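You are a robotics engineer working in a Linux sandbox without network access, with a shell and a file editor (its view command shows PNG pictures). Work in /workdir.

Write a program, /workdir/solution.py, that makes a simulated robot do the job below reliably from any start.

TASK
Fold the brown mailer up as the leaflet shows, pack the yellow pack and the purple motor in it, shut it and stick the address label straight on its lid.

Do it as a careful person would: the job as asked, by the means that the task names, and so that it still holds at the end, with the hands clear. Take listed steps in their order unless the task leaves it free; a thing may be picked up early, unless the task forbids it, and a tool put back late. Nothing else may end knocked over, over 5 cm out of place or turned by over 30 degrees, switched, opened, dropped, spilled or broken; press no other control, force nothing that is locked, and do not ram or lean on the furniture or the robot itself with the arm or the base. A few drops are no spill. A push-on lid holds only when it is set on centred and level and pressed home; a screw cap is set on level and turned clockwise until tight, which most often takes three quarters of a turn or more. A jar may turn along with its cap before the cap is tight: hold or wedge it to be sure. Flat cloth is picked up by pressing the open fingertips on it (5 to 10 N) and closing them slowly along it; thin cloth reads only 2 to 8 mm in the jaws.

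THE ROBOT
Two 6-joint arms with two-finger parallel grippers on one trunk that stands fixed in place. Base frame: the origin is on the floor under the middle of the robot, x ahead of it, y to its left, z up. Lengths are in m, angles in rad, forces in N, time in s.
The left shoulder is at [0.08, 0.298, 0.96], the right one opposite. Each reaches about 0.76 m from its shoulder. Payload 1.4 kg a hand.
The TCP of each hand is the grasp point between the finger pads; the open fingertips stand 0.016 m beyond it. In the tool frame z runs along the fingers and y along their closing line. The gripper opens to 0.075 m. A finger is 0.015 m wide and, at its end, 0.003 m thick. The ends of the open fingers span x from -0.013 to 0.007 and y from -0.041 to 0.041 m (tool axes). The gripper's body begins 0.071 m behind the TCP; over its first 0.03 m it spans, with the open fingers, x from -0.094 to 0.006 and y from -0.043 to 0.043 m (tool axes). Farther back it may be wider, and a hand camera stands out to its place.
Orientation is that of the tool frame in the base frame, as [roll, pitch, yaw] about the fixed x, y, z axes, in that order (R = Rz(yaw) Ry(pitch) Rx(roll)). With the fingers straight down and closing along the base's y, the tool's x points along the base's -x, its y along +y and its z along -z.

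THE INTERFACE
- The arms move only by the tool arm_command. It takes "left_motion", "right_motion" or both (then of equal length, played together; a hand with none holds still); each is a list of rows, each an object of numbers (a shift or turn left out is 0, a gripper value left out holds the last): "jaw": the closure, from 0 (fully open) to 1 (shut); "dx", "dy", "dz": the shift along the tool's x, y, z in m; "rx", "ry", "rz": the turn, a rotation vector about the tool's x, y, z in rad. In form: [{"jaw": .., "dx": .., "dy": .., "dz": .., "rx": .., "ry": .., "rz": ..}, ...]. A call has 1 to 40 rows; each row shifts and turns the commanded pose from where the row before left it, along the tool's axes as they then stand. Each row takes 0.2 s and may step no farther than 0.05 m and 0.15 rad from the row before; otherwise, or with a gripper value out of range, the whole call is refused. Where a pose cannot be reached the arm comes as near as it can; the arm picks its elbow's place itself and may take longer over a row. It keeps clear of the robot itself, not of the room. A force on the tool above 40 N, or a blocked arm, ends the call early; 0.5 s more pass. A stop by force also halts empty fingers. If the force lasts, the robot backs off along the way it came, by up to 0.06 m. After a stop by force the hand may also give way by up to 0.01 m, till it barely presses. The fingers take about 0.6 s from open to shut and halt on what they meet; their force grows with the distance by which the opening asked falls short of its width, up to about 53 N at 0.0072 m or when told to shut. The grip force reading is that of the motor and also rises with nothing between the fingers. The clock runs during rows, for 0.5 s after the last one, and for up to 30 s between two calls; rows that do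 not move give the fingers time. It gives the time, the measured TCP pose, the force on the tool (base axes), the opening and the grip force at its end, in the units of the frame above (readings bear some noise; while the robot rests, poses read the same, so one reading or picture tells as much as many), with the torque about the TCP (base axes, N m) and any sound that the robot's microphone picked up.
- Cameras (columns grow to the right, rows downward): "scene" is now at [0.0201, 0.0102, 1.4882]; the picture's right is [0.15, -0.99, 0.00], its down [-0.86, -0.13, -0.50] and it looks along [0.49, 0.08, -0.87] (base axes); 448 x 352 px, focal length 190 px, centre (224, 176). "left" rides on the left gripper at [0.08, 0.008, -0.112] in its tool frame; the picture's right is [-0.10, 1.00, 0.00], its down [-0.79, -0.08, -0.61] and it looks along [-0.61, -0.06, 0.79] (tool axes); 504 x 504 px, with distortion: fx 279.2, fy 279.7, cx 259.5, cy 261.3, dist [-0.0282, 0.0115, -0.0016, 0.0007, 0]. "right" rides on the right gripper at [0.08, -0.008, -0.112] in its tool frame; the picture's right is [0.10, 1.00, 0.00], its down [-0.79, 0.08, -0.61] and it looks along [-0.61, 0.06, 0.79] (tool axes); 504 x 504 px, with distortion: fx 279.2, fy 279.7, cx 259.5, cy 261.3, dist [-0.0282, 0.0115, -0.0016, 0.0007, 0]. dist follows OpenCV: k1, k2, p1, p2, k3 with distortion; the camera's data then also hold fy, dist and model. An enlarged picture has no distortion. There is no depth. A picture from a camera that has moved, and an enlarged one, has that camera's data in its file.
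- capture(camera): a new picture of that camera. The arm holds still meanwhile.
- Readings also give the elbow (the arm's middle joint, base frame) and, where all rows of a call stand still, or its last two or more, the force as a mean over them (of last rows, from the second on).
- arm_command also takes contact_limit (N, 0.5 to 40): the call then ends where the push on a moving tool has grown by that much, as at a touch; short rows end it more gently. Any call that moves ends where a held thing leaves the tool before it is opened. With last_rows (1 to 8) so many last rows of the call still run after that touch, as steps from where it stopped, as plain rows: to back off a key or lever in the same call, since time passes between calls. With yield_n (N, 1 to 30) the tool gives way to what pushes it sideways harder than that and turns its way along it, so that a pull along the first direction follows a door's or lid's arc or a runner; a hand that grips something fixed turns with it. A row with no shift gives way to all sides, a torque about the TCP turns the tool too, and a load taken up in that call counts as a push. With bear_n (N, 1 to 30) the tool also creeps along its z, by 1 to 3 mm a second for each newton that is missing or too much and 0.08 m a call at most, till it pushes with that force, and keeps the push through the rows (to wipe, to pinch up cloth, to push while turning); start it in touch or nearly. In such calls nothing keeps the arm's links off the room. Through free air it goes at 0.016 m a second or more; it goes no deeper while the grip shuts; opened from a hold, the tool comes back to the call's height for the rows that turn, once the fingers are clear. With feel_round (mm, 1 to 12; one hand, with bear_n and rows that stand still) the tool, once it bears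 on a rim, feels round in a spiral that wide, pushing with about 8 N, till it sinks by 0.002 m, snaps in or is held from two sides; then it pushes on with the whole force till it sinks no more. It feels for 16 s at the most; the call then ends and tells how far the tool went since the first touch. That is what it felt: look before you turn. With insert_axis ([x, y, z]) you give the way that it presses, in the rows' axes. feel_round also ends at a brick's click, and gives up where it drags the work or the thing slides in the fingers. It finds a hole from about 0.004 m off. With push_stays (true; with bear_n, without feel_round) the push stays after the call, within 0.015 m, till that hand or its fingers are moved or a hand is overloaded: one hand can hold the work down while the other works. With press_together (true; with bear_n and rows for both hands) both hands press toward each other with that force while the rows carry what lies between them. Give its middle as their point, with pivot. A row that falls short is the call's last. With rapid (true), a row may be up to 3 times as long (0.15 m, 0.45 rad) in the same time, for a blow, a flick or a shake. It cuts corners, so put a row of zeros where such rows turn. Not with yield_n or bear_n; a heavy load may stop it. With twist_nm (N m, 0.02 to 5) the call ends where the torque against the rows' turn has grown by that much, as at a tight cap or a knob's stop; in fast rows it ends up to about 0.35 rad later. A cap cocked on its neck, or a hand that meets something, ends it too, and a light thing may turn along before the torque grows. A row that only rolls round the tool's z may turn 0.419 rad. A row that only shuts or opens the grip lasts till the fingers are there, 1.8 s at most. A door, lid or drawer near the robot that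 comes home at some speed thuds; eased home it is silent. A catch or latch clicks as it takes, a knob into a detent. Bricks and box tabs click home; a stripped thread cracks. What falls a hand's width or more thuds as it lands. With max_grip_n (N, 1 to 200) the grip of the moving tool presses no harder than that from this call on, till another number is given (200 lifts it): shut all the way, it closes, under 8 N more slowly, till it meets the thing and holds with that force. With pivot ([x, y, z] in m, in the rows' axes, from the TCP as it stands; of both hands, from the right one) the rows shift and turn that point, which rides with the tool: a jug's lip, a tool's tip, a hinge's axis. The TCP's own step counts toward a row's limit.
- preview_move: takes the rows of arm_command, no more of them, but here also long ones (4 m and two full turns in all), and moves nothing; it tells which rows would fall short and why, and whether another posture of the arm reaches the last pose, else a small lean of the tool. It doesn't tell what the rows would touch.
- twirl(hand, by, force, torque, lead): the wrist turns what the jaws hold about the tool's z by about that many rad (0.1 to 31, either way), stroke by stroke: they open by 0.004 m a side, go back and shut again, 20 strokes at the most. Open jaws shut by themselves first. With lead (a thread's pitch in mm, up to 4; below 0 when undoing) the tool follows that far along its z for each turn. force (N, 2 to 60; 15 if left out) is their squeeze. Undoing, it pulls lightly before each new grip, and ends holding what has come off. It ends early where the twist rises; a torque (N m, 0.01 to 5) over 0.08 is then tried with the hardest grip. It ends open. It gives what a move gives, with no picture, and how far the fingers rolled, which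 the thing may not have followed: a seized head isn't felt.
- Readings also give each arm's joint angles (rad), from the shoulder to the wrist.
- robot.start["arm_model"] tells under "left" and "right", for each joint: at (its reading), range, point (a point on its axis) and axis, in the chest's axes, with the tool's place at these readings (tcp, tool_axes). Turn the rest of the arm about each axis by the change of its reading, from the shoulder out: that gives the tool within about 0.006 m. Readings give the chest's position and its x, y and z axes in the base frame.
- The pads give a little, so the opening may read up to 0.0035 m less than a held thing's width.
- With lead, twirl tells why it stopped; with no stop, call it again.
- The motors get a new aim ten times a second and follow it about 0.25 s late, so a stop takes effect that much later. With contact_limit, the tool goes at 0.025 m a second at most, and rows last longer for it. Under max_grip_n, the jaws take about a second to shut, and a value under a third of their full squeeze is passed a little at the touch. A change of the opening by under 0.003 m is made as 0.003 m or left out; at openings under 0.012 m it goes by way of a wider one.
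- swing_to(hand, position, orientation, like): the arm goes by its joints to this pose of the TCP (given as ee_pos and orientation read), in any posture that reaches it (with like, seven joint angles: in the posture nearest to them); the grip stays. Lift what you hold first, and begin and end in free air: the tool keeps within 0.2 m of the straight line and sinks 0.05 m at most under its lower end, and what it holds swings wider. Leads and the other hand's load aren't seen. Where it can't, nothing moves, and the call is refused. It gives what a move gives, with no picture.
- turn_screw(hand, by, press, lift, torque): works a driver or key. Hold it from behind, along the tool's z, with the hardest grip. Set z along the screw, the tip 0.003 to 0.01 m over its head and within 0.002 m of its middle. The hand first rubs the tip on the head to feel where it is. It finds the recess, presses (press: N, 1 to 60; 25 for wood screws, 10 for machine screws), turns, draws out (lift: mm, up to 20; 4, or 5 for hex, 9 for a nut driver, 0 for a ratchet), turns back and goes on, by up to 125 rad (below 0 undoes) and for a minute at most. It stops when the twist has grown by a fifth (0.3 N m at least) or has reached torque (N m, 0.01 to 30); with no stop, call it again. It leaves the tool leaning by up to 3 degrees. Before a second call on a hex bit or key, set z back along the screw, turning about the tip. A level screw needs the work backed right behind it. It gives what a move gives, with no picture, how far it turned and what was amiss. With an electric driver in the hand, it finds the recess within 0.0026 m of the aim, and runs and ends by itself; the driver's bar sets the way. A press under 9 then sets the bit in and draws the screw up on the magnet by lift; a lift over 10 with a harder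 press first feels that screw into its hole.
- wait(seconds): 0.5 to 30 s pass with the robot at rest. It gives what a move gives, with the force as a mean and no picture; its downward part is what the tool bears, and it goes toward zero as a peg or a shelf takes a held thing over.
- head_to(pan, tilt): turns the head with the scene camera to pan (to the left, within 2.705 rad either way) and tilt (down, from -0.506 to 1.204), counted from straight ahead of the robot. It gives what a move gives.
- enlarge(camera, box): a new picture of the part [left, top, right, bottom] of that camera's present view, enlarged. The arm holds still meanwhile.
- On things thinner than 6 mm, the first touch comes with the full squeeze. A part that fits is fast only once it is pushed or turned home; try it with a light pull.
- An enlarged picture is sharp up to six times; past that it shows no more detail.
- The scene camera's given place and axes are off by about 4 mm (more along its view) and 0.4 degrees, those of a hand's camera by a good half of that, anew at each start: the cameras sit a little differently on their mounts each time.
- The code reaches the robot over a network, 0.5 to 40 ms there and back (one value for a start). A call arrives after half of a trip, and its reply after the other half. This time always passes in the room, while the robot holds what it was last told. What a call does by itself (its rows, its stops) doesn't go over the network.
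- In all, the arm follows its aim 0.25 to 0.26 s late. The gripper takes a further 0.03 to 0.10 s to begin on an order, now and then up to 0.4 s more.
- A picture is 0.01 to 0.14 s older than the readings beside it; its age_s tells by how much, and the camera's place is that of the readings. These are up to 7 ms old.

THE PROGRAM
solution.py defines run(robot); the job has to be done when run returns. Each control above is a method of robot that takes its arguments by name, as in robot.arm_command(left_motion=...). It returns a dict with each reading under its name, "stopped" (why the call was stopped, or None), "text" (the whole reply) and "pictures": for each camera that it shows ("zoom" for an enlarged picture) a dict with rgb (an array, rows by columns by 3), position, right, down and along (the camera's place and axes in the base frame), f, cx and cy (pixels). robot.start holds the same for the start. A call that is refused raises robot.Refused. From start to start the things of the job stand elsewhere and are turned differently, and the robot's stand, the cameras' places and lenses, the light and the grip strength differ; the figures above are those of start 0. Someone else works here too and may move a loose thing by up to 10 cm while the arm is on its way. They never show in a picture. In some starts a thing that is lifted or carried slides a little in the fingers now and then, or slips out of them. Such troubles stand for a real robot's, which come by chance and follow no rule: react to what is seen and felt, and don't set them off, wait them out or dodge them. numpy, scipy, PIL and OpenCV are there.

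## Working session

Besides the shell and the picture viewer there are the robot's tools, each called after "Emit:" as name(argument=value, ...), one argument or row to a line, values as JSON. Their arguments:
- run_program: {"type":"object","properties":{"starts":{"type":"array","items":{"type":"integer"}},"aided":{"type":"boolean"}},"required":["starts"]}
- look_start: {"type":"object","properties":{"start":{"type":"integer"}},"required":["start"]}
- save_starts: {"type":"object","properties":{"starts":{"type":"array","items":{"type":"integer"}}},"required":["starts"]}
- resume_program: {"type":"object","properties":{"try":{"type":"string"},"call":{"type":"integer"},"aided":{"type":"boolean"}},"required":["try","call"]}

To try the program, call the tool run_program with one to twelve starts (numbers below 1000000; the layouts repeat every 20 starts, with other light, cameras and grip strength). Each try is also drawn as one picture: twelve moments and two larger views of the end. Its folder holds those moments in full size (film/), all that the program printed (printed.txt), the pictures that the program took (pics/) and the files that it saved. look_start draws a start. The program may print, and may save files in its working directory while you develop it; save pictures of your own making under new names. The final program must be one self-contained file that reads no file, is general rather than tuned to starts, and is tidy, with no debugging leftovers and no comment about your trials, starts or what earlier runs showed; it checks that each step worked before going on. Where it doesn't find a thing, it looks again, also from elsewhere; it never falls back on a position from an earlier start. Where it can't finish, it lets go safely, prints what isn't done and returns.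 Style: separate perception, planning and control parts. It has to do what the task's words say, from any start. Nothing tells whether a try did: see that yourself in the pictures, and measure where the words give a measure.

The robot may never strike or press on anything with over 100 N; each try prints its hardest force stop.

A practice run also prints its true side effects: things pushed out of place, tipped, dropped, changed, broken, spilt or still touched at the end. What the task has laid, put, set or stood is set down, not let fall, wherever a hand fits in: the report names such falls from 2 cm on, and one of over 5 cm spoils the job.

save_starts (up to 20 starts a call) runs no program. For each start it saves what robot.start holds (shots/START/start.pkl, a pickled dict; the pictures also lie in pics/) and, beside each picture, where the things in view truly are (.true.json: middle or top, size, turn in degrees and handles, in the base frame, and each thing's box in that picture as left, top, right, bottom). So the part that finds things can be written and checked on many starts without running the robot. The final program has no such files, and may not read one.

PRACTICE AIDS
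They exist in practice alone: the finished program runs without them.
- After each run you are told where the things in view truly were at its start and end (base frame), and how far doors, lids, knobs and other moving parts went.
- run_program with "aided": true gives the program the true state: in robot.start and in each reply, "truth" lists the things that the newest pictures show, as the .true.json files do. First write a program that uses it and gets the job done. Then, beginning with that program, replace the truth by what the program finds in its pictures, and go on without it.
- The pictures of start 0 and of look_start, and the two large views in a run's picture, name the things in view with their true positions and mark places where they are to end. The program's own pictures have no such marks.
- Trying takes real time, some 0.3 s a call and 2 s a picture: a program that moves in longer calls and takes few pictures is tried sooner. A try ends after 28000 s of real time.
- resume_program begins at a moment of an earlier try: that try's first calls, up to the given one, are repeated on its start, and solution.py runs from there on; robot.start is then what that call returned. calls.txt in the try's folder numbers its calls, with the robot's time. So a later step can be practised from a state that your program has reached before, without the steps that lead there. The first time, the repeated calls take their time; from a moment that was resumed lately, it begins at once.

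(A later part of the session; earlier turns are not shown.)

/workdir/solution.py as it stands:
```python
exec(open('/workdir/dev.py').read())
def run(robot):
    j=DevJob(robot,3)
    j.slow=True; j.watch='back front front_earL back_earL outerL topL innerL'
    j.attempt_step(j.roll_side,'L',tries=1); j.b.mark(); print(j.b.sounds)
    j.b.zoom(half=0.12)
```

```bash
cd /workdir && ls && wc -l src/*.py dev.py dry.py solution.py
```

```text
allplan.py
cal3.pkl
cal9.pkl
dev.py
dry.py
exp.py
kin.py
last.sh
mont.py
o3.py
o4.py
o5.py
o6.py
o7.py
old
pics
runs
shots
sol_main.py
solution.py
src
start0
t2.py
t3.py
t4.py
t5.py
t6.py
top.py
v
vis0.py
  126 src/a_geom.py
   98 src/b_arm.py
   59 src/c_box.py
  139 src/d_clear.py
  155 src/e_plan.py
  162 src/f_ctrl.py
   64 src/g_moves.py
  386 src/h_job.py
  112 dev.py
   30 dry.py
    6 solution.py
 1337 total
```

```bash
cd /workdir && cat src/a_geom.py src/b_arm.py src/c_box.py
```

```text
import re

import cv2
import numpy as np
from scipy.ndimage import map_coordinates
from scipy.optimize import least_squares
from scipy.spatial.transform import Rotation

HANDS = ("left", "right")
X, Y, Z = np.eye(3)
rad = np.radians


# ======================================================================================
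# Geometry
# ======================================================================================
def other_than(hand):
    return HANDS[hand == "left"]


def unit(v):
    v = np.asarray(v, float)
    return v / np.linalg.norm(v)


def cross(a, b):
    return np.array([a[1] * b[2] - a[2] * b[1], a[2] * b[0] - a[0] * b[2], a[0] * b[1] - a[1] * b[0]])


def rot(turn):
    """Rotation matrix of a rotation vector, or of a stack of them."""
    turn = np.asarray(turn, float)
    return cv2.Rodrigues(turn)[0] if turn.ndim == 1 else Rotation.from_rotvec(turn).as_matrix()


def rotvec(R):
    w = 0.5 * np.array([R[2, 1] - R[1, 2], R[0, 2] - R[2, 0], R[1, 0] - R[0, 1]])
    s, c = np.sqrt(w @ w), 0.5 * (R[0, 0] + R[1, 1] + R[2, 2] - 1)
    if c < -0.9:
        return Rotation.from_matrix(R).as_rotvec()
    return w if s < 1e-9 else w * np.arctan2(s, c) / s


def dot(a, b):
    return (a * b).sum(-1)


def vec(x, y, z):
    return np.stack(np.broadcast_arrays(x, y, z), -1).astype(float)


def turned(R, v):
    return (R @ np.asarray(v, float)[..., None])[..., 0]


def pose(p=(0, 0, 0), R=np.eye(3)):
    """A 4 x 4 pose, or a stack of them."""
    T = np.zeros(np.broadcast_shapes(np.shape(p)[:-1], np.shape(R)[:-2]) + (4, 4))
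    T[..., :3, :3], T[..., :3, 3], T[..., 3, 3] = R, p, 1
    return T


def twist(x):
    """Pose of a shift followed by a rotation vector."""
    return pose(x[:3], rot(x[3:6]))


def inv(T):
    R = np.swapaxes(T[..., :3, :3], -1, -2)
    return pose(-turned(R, T[..., :3, 3]), R)


def apply(T, P):
    """Points carried by a pose; a stack of poses gives a stack of point sets."""
    P = np.asarray(P, float)
    if P.ndim == 1:
        return T[..., :3, :3] @ P + T[..., :3, 3]
    return P @ np.swapaxes(T[..., :3, :3], -1, -2) + T[..., None, :3, 3]


def turn_about(point, turn):
    R = rot(turn)
    return pose(point - turned(R, point), R)


def shifted(T, d):
    return pose(T[..., :3, 3] + d, T[..., :3, :3])


def blend(A, B, s, point=(0, 0, 0)):
    """The pose a share s of the way from A to B, with the given tool point going straight."""
    R = A[:3, :3] @ rot(s * rotvec(A[:3, :3].T @ B[:3, :3]))
    return pose((1 - s) * apply(A, point) + s * apply(B, point) - R @ point, R)


def axes(z, x=None, y=None):
    """Tool axes with the fingers along z and the tool's x (or y) as near as can be to the given way."""
    z = unit(z)
    x = cross(y, z) if x is None else np.asarray(x, float)
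    x = unit(x - z * (x @ z))
    return np.column_stack([x, cross(z, x), z])


def wrap(a):
    return (a + np.pi) % (2 * np.pi) - np.pi


def yaw_of(T):
    return np.arctan2(T[1, 0], T[0, 0])


def sin(degrees):
    return np.sin(rad(degrees))


def cos(degrees):
    return np.cos(rad(degrees))


def aim(heading, tilt, roll):
    """Tool axes, fingers down: the tool's x toward `roll`, then the tips swung toward `heading` (degrees)."""
    upright = np.stack([vec(cos(roll), sin(roll), 0), vec(sin(roll), -cos(roll), 0), vec(0, 0, -1 + 0 * roll)], -1)
    return rot(vec(sin(heading) * rad(tilt), -cos(heading) * rad(tilt), 0)) @ upright


DOWN = aim(0, 0, 180)


# ======================================================================================
# Arm model
# ======================================================================================
JOINTS = [0, 1, 3, 4, 5, 6]
SHOULDER_OUT, UPPER_ARM, FOREARM, FOREARM_BEND, WRIST = 0.02, 0.264, 0.2522, 0.2402, 0.074
TCP_FROM_WRIST = np.array([0.044, 0, 0.1663])
LINK_MASS = np.array([0, 1.4, 1.0, 0.45, 0.4, 0.75])
JOINT_FLEX = rad([0, 0.05, 0.06, 0.4, 0.6, 0.3])      # rad per N m, beyond the encoders
JOINT_STIFFNESS = np.array([80.0, 80.0, 80.0, 10.0, 10.0, 10.0])


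class Arm:
    """Kinematics of one arm: as its motors read it, and as it truly stands after calibration.

    All methods take one pose or set of joint angles, or a stack of them."""

    def __init__(self, start, hand):
        model = start["arm_model"][hand]
        self.hand, self.side = hand, 1.0 if hand == "left" else -1.0
        self.range = np.array(model["range"])[JOINTS]
        self.base = np.r_[model["point"][0][:2], model["point"][1][2]] + start["chest position"]
        self.set_errors(np.zeros(18))

    def set_errors(self, x):
        """x: six joint offsets, the twist of the arm's foot and that of its camera on the mount."""
        self.errors = np.array(x)
        foot = pose(self.base - 0.041 * Z)
        self.offset, self.foot, self.mount = self.errors[:6], foot @ twist(x[6:12]) @ inv(foot), twist(x[12:18])

    def chain(self, q):
        """Tool pose, joint points and joint axes at these joint angles."""
        q, s = np.moveaxis(np.asarray(q, float), -1, 0)[..., None], self.side
        out = np.cos(q[0]) * X - s * np.sin(q[0]) * Y
        across = np.cross(Z, out)
        along = lambda pitch: np.sin(pitch) * out + np.cos(pitch) * Z
        shoulder = self.base + SHOULDER_OUT * out
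        elbow = shoulder + UPPER_ARM * along(q[1])
        knuckle = elbow + FOREARM * along(q[1] + q[2] - FOREARM_BEND)
        ahead, below = along(q[1] + q[2] + q[3]), along(q[1] + q[2] + q[3] + np.pi / 2)
        wrist = knuckle + WRIST * ahead
        z = np.sin(q[4]) * ahead - s * np.cos(q[4]) * across
        x = np.cos(q[5]) * below - s * np.sin(q[5]) * np.cross(z, below)
        R = np.stack([x, np.cross(z, x), z], -1)
        points = np.stack([self.base + 0 * out, shoulder, elbow, knuckle, wrist, wrist], -2)
        spins = np.stack([0 * out - s * Z, across, across, across, -s * below, -s * z], -2)
        return pose(wrist + R @ TCP_FROM_WRIST, R), points, spins

    def solve(self, T):
        """Joint angles of the bare chain for a pose; out of reach, the elbow's lies under its range."""
        s, x, z = self.side, T[..., :3, 0], T[..., :3, 2]
        wrist = T[..., :3, 3] - T[..., :3, :3] @ TCP_FROM_WRIST - self.base
        yaw = np.arctan2(wrist[..., 1], wrist[..., 0])
        out = np.cos(yaw)[..., None] * X + np.sin(yaw)[..., None] * Y
        pitch = np.arctan2(-z[..., 2], dot(z, out)) + np.pi / 2
        pitch = np.where(pitch < 0, pitch + 2 * np.pi, pitch)
        below = np.cos(pitch)[..., None] * out - np.sin(pitch)[..., None] * Z
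        r, h = dot(wrist, out) - SHOULDER_OUT - WRIST * np.sin(pitch), wrist[..., 2] - WRIST * np.cos(pitch)
        c = (r * r + h * h - UPPER_ARM ** 2 - FOREARM ** 2) / (2 * UPPER_ARM * FOREARM)
        bend = np.arccos(np.clip(c, -1, 1))
        q1 = np.arctan2(r, h) - np.arctan2(FOREARM * np.sin(bend), UPPER_ARM + FOREARM * np.cos(bend))
        q2 = bend + FOREARM_BEND - np.maximum(c - 1, 0) * 10
        return np.stack([-s * yaw, q1, q2, pitch - q1 - q2, np.arccos(np.clip(-s * dot(z, np.cross(Z, out)), -1, 1)),
                         np.arctan2(-s * dot(x, np.cross(z, below)), dot(x, below))], -1)

    def sag(self, q):
        """How far the links' weight bends each joint beyond its reading."""
        T, P, A = self.chain(q)
        com = np.concatenate([P[..., :1, :], (P[..., 1:5, :] + P[..., 2:, :]) / 2,
                              (T @ [-0.044, 0, -0.09, 1])[..., None, :3]], -2)
        beyond = np.triu(np.ones((6, 6))) * LINK_MASS
        lever = beyond @ com - beyond.sum(1)[:, None] * P
        return JOINT_FLEX * 9.81 * (A[..., 1] * lever[..., 0] - A[..., 0] * lever[..., 1])

    def true_pose(self, q):
        return self.foot @ self.chain(q + self.offset + self.sag(q))[0]

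    def joints_for(self, T):
        """Motor readings at which the tool truly stands at T."""
        q = self.solve(inv(self.foot) @ T) - self.offset
        return q - self.sag(q - self.sag(q))

    def slack(self, q):
        """How far, in rad, these joint angles lie inside the range in which the arm works well."""
        low = np.maximum(self.range[:, 0], [-2, -0.15, 0.55, -2, 0.3, -3])
        high = np.minimum(self.range[:, 1], [2, 2, 2.8, 2, np.pi - 0.3, 3])
        return np.minimum(q - low, high - q).min(-1)

    def torques(self, q, force, point):
        """Joint torques with which the tool pushes with this force at a tool point."""
        T, P, A = self.chain(q + self.offset)
        reach = (turned(T[..., :3, :3], point) + T[..., :3, 3])[..., None, :] - P
        return turned(np.cross(A, reach), force)

    def lead(self, q, force, point):
        """How far the motors' aim must lead for such a push."""
        return self.torques(q, force, point) * (1 / JOINT_STIFFNESS + JOINT_FLEX)


# ======================================================================================
# The mailer: its panels, in the frame of its base (x to the right, y to the lid, z up)
# ======================================================================================
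CARD = 0.003
BACK_CREASE = np.array([0, 0.0515, 0])
HINGES = {"base": None, "front": ("base", (0, -0.0515, 0), -X), "back": ("base", (0, 0.0515, 0), X),
          "lid": ("back", (0, 0.1165, 0), X), "tuck": ("lid", (0, 0.216, 0), X)}


def both_halves(half):
    return np.array(half + [(-u, v) for u, v in half[::-1]])


OUTLINES = {"base": both_halves([(0.083, -0.0515), (0.083, 0.0515)]),
            "front": both_halves([(0.080, -0.1165), (0.080, -0.0515)]),
            "back": both_halves([(0.080, 0.0515), (0.080, 0.1165)]),
            "lid": both_halves([(0.0724, 0.1165), (0.0724, 0.216)]),
            "tuck": both_halves([(0.068, 0.216), (0.067, 0.255), (0.062, 0.269), (0.050, 0.275)])}
EAR = np.array([(0.080, 0.0545), (0.1272, 0.0545), (0.1272, 0.099), (0.103, 0.1135), (0.080, 0.1135)])
for side, tag in ((-1, "L"), (1, "R")):
    for name, parent, crease, outline in (
            ("front_ear", "front", 0.080, EAR * (1, -1)), ("back_ear", "back", 0.080, EAR),
            ("outer", "base", 0.083, [(0.083, -0.053), (0.148, -0.053), (0.148, 0.053), (0.083, 0.053)]),
            ("top", "outer" + tag, 0.148, [(0.148, -0.049), (0.155, -0.049), (0.155, 0.049), (0.148, 0.049)]),
            ("inner", "top" + tag, 0.155, [(0.155, -0.049), (0.2182, -0.0455), (0.2182, 0.0455), (0.155, 0.049)]),
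            ("wing", "lid", 0.0724, [(0.0724, 0.118), (0.095, 0.124), (0.115, 0.140), (0.128, 0.162), (0.128, 0.19),
                                     (0.0724, 0.209)])):
        HINGES[name + tag] = (parent, (side * crease, 0, 0), -side * Y)
        OUTLINES[name + tag] = np.array(outline) * (side, 1)


def panel_pose(name, angles):
    """Carries points of the flat blank to where they lie on this panel at these fold angles (degrees)."""
    if name == "base":
        return np.eye(4)
    parent, point, axis = HINGES[name]
    return panel_pose(parent, angles) @ turn_about(np.array(point), axis * rad(angles.get(name, 0.0)))


def beyond(outline, P):
    """How far points lie outside a convex outline; inside it, less than zero."""
    edge = np.roll(outline, -1, 0) - outline
    normal = np.c_[edge[:, 1], -edge[:, 0]] / np.linalg.norm(edge, axis=1)[:, None]
    normal *= np.sign(dot(normal, outline - outline.mean(0)))[:, None]
    return (P[..., :2] @ normal.T - dot(normal, outline)).max(-1)


def spread_over(outline, gap=0.009):
    """Points along the rim of a panel and over its face."""
    rim = [np.linspace(a, b, int(np.linalg.norm(b - a) / gap) + 1, endpoint=False)
           for a, b in zip(outline, np.roll(outline, -1, 0))]
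    grid = np.stack(np.meshgrid(*[np.arange(a, b, 1.6 * gap) for a, b in zip(outline.min(0), outline.max(0))]), -1)
    P = np.vstack(rim + [grid[beyond(outline, grid) < -0.006]])
    return np.c_[P, np.zeros(len(P))]


PANEL_POINTS = {name: spread_over(outline) for name, outline in OUTLINES.items()}
```

```bash
cd /workdir && cat src/d_clear.py src/e_plan.py
```

```text
# ======================================================================================
# Planning: room for the arms
# ======================================================================================
TIP = np.array([0, 0, 0.016])
FULL_OPENING, FINGER_END, FINGER_LENGTH, FINGER_SPREAD, FINGER_WEDGE = 0.075, 0.003, 0.087, 0.8, 0.30
# Balls that cover the wrist and the forearm: how far along the link from the knuckle, how far off it, radius.
WRIST_BALLS = np.array([(0.076, -0.004, 0.032), (0.069, 0.077, 0.03), (0.04, 0.045, 0.028)])
FOREARM_BALLS = np.array([(-0.005, 0, 0.046), (0.04, 0.012, 0.037), (0.088, 0.028, 0.052), (0.14, 0.03, 0.046),
                          (0.19, 0.02, 0.048), (0.243, 0.019, 0.072)])
BALL_RADIUS = np.r_[WRIST_BALLS[:, 2], FOREARM_BALLS[:, 2]]
TRUNK_FRONT, TRUNK_TOP = 0.17, 0.865
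PLENTY, WANTED_ROOM = 0.03, 0.02


def hand_room(P, opening, tips_may_touch=True):
    """Room between points (in the tool frame) and the hand."""
    P = P.astype(np.float32)
    x, y, s = P[..., 0], np.abs(P[..., 1]), 0.016 - P[..., 2]
    across = y - np.float32(opening / 2)
    finger = np.maximum(np.maximum(np.maximum(-s, s - FINGER_LENGTH), x - 0.007),
                        np.maximum((-0.01 - FINGER_SPREAD * s - x) * 0.73,
                                   np.maximum((across - FINGER_END - FINGER_WEDGE * s) * 0.96, -across)))
    if tips_may_touch:
        finger += np.clip(0.014 - 0.3 * s, 0, 0.014) * (1 + np.maximum(finger, 0) / 0.004)
    body = np.maximum(np.maximum(np.abs(x + 0.044) - 0.05, y - 0.044), np.abs(s - 0.102) - 0.015)
    housing = np.maximum(np.hypot(x + 0.044, y) - 0.032, np.abs(s - 0.16) - 0.05)
    camera = np.sqrt((x - 0.082) ** 2 + y * y + (s - 0.132) ** 2) - 0.026
    stalk = np.maximum(np.hypot(y, s - 0.136) - 0.012, np.abs(x - 0.03) - 0.05)
    return np.minimum(np.minimum(finger, body), np.minimum(np.minimum(housing, camera), stalk))


def finger_corners(opening, s):
    """The outer corners of both fingers, s behind their ends."""
    return [(0.007 - k * (0.017 + FINGER_SPREAD * s), sign * (opening / 2 + FINGER_END + FINGER_WEDGE * s), 0.016 - s)
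            for k in (0, 1) for sign in (-1, 1)]


def hand_points(opening):
    """Points on the surface of a hand, in the tool frame."""
    P = [p for s in (0, 0.02, 0.04, 0.06, 0.08) for p in finger_corners(opening, s)]
    P += [(x, y, z) for x in (-0.094, -0.044, 0.006) for y in (-0.044, 0, 0.044) for z in (-0.071, -0.101)]
    P += [(0.032 * cos(a) - 0.044, 0.032 * sin(a), z) for a in range(0, 360, 60) for z in (-0.13, -0.17)]
    P += [(0.082 + 0.017 * a, 0.02 * b, -0.116 + 0.017 * c) for a in (-1, 1) for b in (-1, 1) for c in (-1, 1)]
    return np.array(P + [(0.02, 0, -0.12), (0.05, 0, -0.12)])


class Limb:
    """An arm and its hand at a stack of joint angles: where it truly is, or where the robot takes it to be."""

    def __init__(self, arm, q, opening, truly=True):
        self.q, self.opening = q, opening
        foot = arm.foot if truly else np.eye(4)
        T, P, A = arm.chain(q + arm.offset * truly)
        self.T = foot @ T
        elbow, knuckle, wrist, across = P[:, 2], P[:, 3], P[:, 4], A[:, 1]
        ahead, back = (wrist - knuckle) / WRIST, (elbow - knuckle) / FOREARM
        self.balls = apply(foot, knuckle[:, None] + np.hstack([
            WRIST_BALLS[:, :2] @ np.stack([ahead, np.cross(ahead, across)], 1),
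            FOREARM_BALLS[:, :2] @ np.stack([back, np.cross(across, back)], 1)]))
        self.points = apply(self.T, hand_points(opening))

    def room_to_points(self, P, tips_may_touch=True):
        if not len(P):
            return np.full(len(self.q), PLENTY)
        balls = self.balls
        apart = dot(balls, balls)[..., None] - 2 * balls @ P.T + dot(P, P)
        return np.minimum(hand_room(apply(inv(self.T), P), self.opening, tips_may_touch).min(-1),
                          (np.sqrt(np.abs(apart.min(-1))) - BALL_RADIUS).min(-1))

    def room_to_floor(self, z):
        tips = np.clip(0.02 - 0.4 * (TIP[2] - hand_points(self.opening)[:, 2]), 0, 1)
        return np.minimum((self.points[..., 2] + tips).min(-1), (self.balls[..., 2] - BALL_RADIUS).min(-1)) - z

    def room_to_trunk(self):
        away = lambda P: np.hypot(np.maximum(P[..., 0] - TRUNK_FRONT, 0), np.maximum(P[..., 2] - TRUNK_TOP, 0))
        return np.minimum(away(self.points).min(-1), (away(self.balls) - BALL_RADIUS)[:, :5].min(-1))

    def room_to_limb(self, other):
        apart = self.balls[:, :, None] - other.balls[:, None]
        room = [(np.sqrt(dot(apart, apart)) - BALL_RADIUS - BALL_RADIUS[:, None]).min((1, 2))]
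        for a, b in ((self, other), (other, self)):
            into = inv(a.T)
            room += [hand_room(apply(into, b.points), a.opening, False).min(-1) + 0.004,
                     (hand_room(apply(into, b.balls), a.opening, False) - BALL_RADIUS).min(-1)]
        return np.min(room, 0) - 0.002

    def pierces(self, panel, outline):
        """Whether a finger goes through the panel that lies at this pose."""
        into = inv(panel) @ self.T
        a, b = (apply(into, finger_corners(self.opening, s)) for s in (0.012, FINGER_LENGTH))
        share = a[..., 2] / (a[..., 2] - b[..., 2] + 1e-12)
        return ((share > 0) & (share < 1) & (beyond(outline, a + share[..., None] * (b - a)) < -0.002)).any(-1)


def block_points(T, size, gap=0.016):
    """Points on the sides and the top of a block whose middle is at pose T."""
    grid = np.stack(np.meshgrid(*[np.linspace(-0.5, 0.5, int(s / gap) + 2) for s in size]), -1).reshape(-1, 3)
    return apply(T, grid[(np.abs(grid[:, :2]).max(1) > 0.499) | (grid[:, 2] > 0.499)] * size)


class Scene:
    """What is known of the workplace: the mailer's pose and fold angles, and the blocks around it."""

    def __init__(self, box, angles, blocks, floor):
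        self.box, self.blocks, self.floor = box, dict(blocks), floor
        self.angles = {**dict.fromkeys(HINGES, 0.0), **angles}

    def but(self, box=None, **angles):
        return Scene(self.box if box is None else box, {**self.angles, **angles}, self.blocks, self.floor)

    def laid_flat(self):
        """The scene once the base, if it stands tipped about its back crease, is pressed down."""
        level = pose(np.r_[apply(self.box, BACK_CREASE)[:2], self.floor], rot(Z * yaw_of(self.box)))
        return self.but(level @ pose(-BACK_CREASE))

    def panel(self, name):
        return self.box @ panel_pose(name, self.angles)

    def gap(self):
        """Room between the mailer and the blocks."""
        P = np.vstack([apply(self.panel(name), P) for name, P in PANEL_POINTS.items()])
        return min(np.max(np.abs(apply(inv(T), P)) - size / 2, 1).min() for T, size in self.blocks.values())

    def room(self, limb, touched=(), tips_may_touch=True):
        """Room of a limb to all but the other arm; the fingers may lie against the touched things."""
        room = np.minimum(limb.room_to_floor(self.floor), limb.room_to_trunk())
        near, apart = [np.zeros((0, 3))], [np.zeros((0, 3))]
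        for name, P in PANEL_POINTS.items():
            panel = self.panel(name)
            P = apply(panel, P)
            P = P[P[:, 2] > self.floor + 0.004]
            (near if name in touched else apart).append(P)
            if len(P) and name not in touched:
                room = np.where(limb.pierces(panel, OUTLINES[name]), np.minimum(room, -0.005), room)
        apart += [block_points(*block) for name, block in self.blocks.items() if name not in touched]
        room = np.minimum(room, limb.room_to_points(np.vstack(apart), tips_may_touch))
        return np.minimum(room, limb.room_to_points(np.vstack(near)) + 0.012)


# ======================================================================================
# Planning: hand poses for a piece of work, and routes between them
# ======================================================================================
class Way:
    """A place for a point of the tool, the tool's axes, the jaws' opening and the push, in the base frame."""

    def __init__(self, T, opening=0.0, point=TIP, force=(0, 0, 0)):
        self.T, self.opening, self.point, self.force = T, opening, np.asarray(point, float), np.asarray(force, float)

    def pushing(self, force):
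        return Way(self.T, self.opening, self.point, force)

    def opened(self, opening):
        return Way(self.T, opening, self.point, self.force)

    def moved(self, shift):
        return Way(shifted(self.T, shift), self.opening, self.point)

    def backed(self, distance):
        return self.moved(-distance * self.T[..., :3, 2])


def way(frame, place, R, opening=0.0, point=TIP, force=(0, 0, 0)):
    """A Way that is given in another frame."""
    return Way(frame @ pose(np.asarray(place) - turned(R, point), R), opening, point, turned(frame[..., :3, :3], force))


class Stage:
    """One moment of a piece of work: the scene then, the hands' ways and what their fingers touch.

    The hands come here in rows of `step`; with a pause (s) they rest here, and `check` tells whether all is well."""

    def __init__(self, scene, ways, touched, step=0.02, pause=None, check=None, grip=None, weighed=True):
        self.scene, self.ways, self.touched = scene, ways, touched
        self.step, self.pause, self.check, self.grip, self.weighed = step, pause, check, grip, weighed


class Script:
    """The stages of a piece of work for a working and a holding hand; what is not given anew stays as it is."""

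    def __init__(self, hand, scene, touched=(), held=()):
        self.hand, self.scene, self.ways, self.stages = hand, scene, {}, []
        self.touched = {hand: touched, other_than(hand): held}

    def add(self, work=None, hold=None, scene=None, **manner):
        given = {self.hand: work, other_than(self.hand): hold}
        self.ways = {**self.ways, **{hand: w for hand, w in given.items() if w}}
        self.scene = scene or self.scene
        self.stages.append(Stage(self.scene, self.ways, self.touched, **manner))

    def via(self, *given, **manner):
        """A stage that lies so near to others that its room need not be looked at."""
        self.add(*given, weighed=False, **manner)

    def or_else(self, **angles):
        """The last stage has to leave room at these angles, too."""
        self.stages.append(Stage(self.scene.but(**angles), self.ways, self.touched, step=None))


def leeway(arms, stages, cost, limit=np.inf):
    """For each candidate: the least room (m) that the arms have in these stages, and its cost with that of the
    tight places added. Candidates whose cost passes the limit are given up."""
    count, joints, stages = len(cost), {}, [stage for stage in stages if stage.weighed]
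    least, cost = np.full(count, PLENTY), cost.copy()

    def weigh(which, room):
        least[which] = np.minimum(least[which], room)
        cost[which] += np.maximum(WANTED_ROOM - room, 0) ** 3 / WANTED_ROOM ** 2

    for stage in stages:
        for hand, w in stage.ways.items():
            if w not in joints:
                arm = arms[hand]
                q = np.broadcast_to(arm.solve(inv(arm.foot) @ w.T) - arm.offset, (count, 6))
                joints[w] = [q, q + arm.lead(q, w.force, w.point) if w.force.any() else q]
                weigh(slice(None), 0.004 + 0.08 * np.min([arm.slack(q) for q in joints[w]], 0))
    cost[np.argsort(cost)[300:]] += 1
    limit = min(limit, 1.0)
    for stage in stages:
        alive = np.flatnonzero(cost <= limit)
        if not len(alive):
            break
        limbs = {hand: [Limb(arms[hand], q[alive], w.opening, truly) for q, truly in zip(joints[w], (True, False))]
                 for hand, w in stage.ways.items()}
        for hand, (true, aimed) in limbs.items():
            weigh(alive, np.minimum(stage.scene.room(true, stage.touched[hand]), aimed.room_to_trunk()))
        if len(limbs) == 2:
            weigh(alive, np.min([a.room_to_limb(b) for a, b in zip(limbs["left"], limbs["right"])], 0))
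    return least, np.where(cost <= limit, cost, cost + 1)


def choose(arms, script_of, ranges, dislike=None, seed=0, rounds=16, count=160, kept=16):
    """Breeds values in these ranges at which the script leaves the arms room: gives them, that room and the cost."""
    rng = np.random.default_rng(seed)
    low, high = np.array(list(ranges.values()), float).T
    values = rng.uniform(low, high, (1200, len(low)))
    best = np.zeros((0, len(low) + 2))
    for turn in range(rounds):
        given = dict(zip(ranges, values.T))
        least, cost = leeway(arms, script_of(**given).stages, np.zeros(len(values)) + (dislike(**given) if dislike else 0),
                             best[-1, -1] if turn else np.inf)
        best = np.vstack([best, np.c_[values, least, cost]])
        best = best[np.argsort(best[:, -1])[:kept]]
        a, b, c = best[rng.integers(kept, size=(3, count)), :-2]
        step = rng.normal(size=a.shape) * (high - low) * 10 ** rng.uniform(-1.7, -0.5, (count, 1))
        values = a + (b - c) * rng.uniform(-0.4, 0.6, (count, 1)).clip(0) + step * (rng.uniform(size=a.shape) < 0.35)
        values = np.clip(values, low, high)
    return dict(zip(ranges, best[0])), best[0, -2], best[0, -1]


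JOINT_REACH = np.array([0.45, 0.45, 0.4, 0.3, 0.22, 0.15])     # m of hand travel per rad, roughly


def joint_line(a, b, step=0.025):
    return np.linspace(a, b, int(np.linalg.norm((b - a) * JOINT_REACH) / step) + 2)


def route(arm, scene, start, goal, opening, other, load=None):
    """Joint angles that lead from start to goal clear of the scene and the other limb, or None."""
    def room(q):
        limb = Limb(arm, q, opening)
        least = np.minimum(scene.room(limb, tips_may_touch=False), limb.room_to_limb(other))
        return np.minimum(least, limb.points[..., 2].min(-1) - scene.floor - (load or 0))

    ends = room(np.array([start, goal]))

    def free(q):
        wanted = 0.02
        for end, there in zip((start, goal), ends):
            wanted = np.minimum(wanted, there - 0.002 + 0.12 * np.linalg.norm((q - end) * JOINT_REACH, axis=1))
        return room(q) >= wanted

    def joined(a, b):
        return free(joint_line(a, b)).all()

    if joined(start, goal):
        return [goal]
    rng = np.random.default_rng(0)
    trees = [[[start]], [[goal]]]
    for spread in (0.08, 0.12, 0.16, 0.2, 0.25, 0.3):
        vias = start + rng.uniform(size=(400, 1)) * (goal - start) + rng.normal(size=(400, 6)) * spread / JOINT_REACH / 2
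        vias = vias[arm.slack(vias) > 0.05]
        vias = vias[free(vias)]
        detour = sum(np.linalg.norm((vias - end) * JOINT_REACH, axis=1) for end in (start, goal))
        for via in vias[np.argsort(detour)][:25]:
            paths = []
            for tree in trees:
                nearest = sorted(tree[1:], key=lambda path: np.linalg.norm((path[-1] - via) * JOINT_REACH))[:2]
                paths.append(next((path + [via] for path in tree[:1] + nearest if joined(path[-1], via)), None))
                tree += [paths[-1]] if paths[-1] else []
            if all(paths):
                return paths[0][1:] + paths[1][-2::-1]
    return None
```

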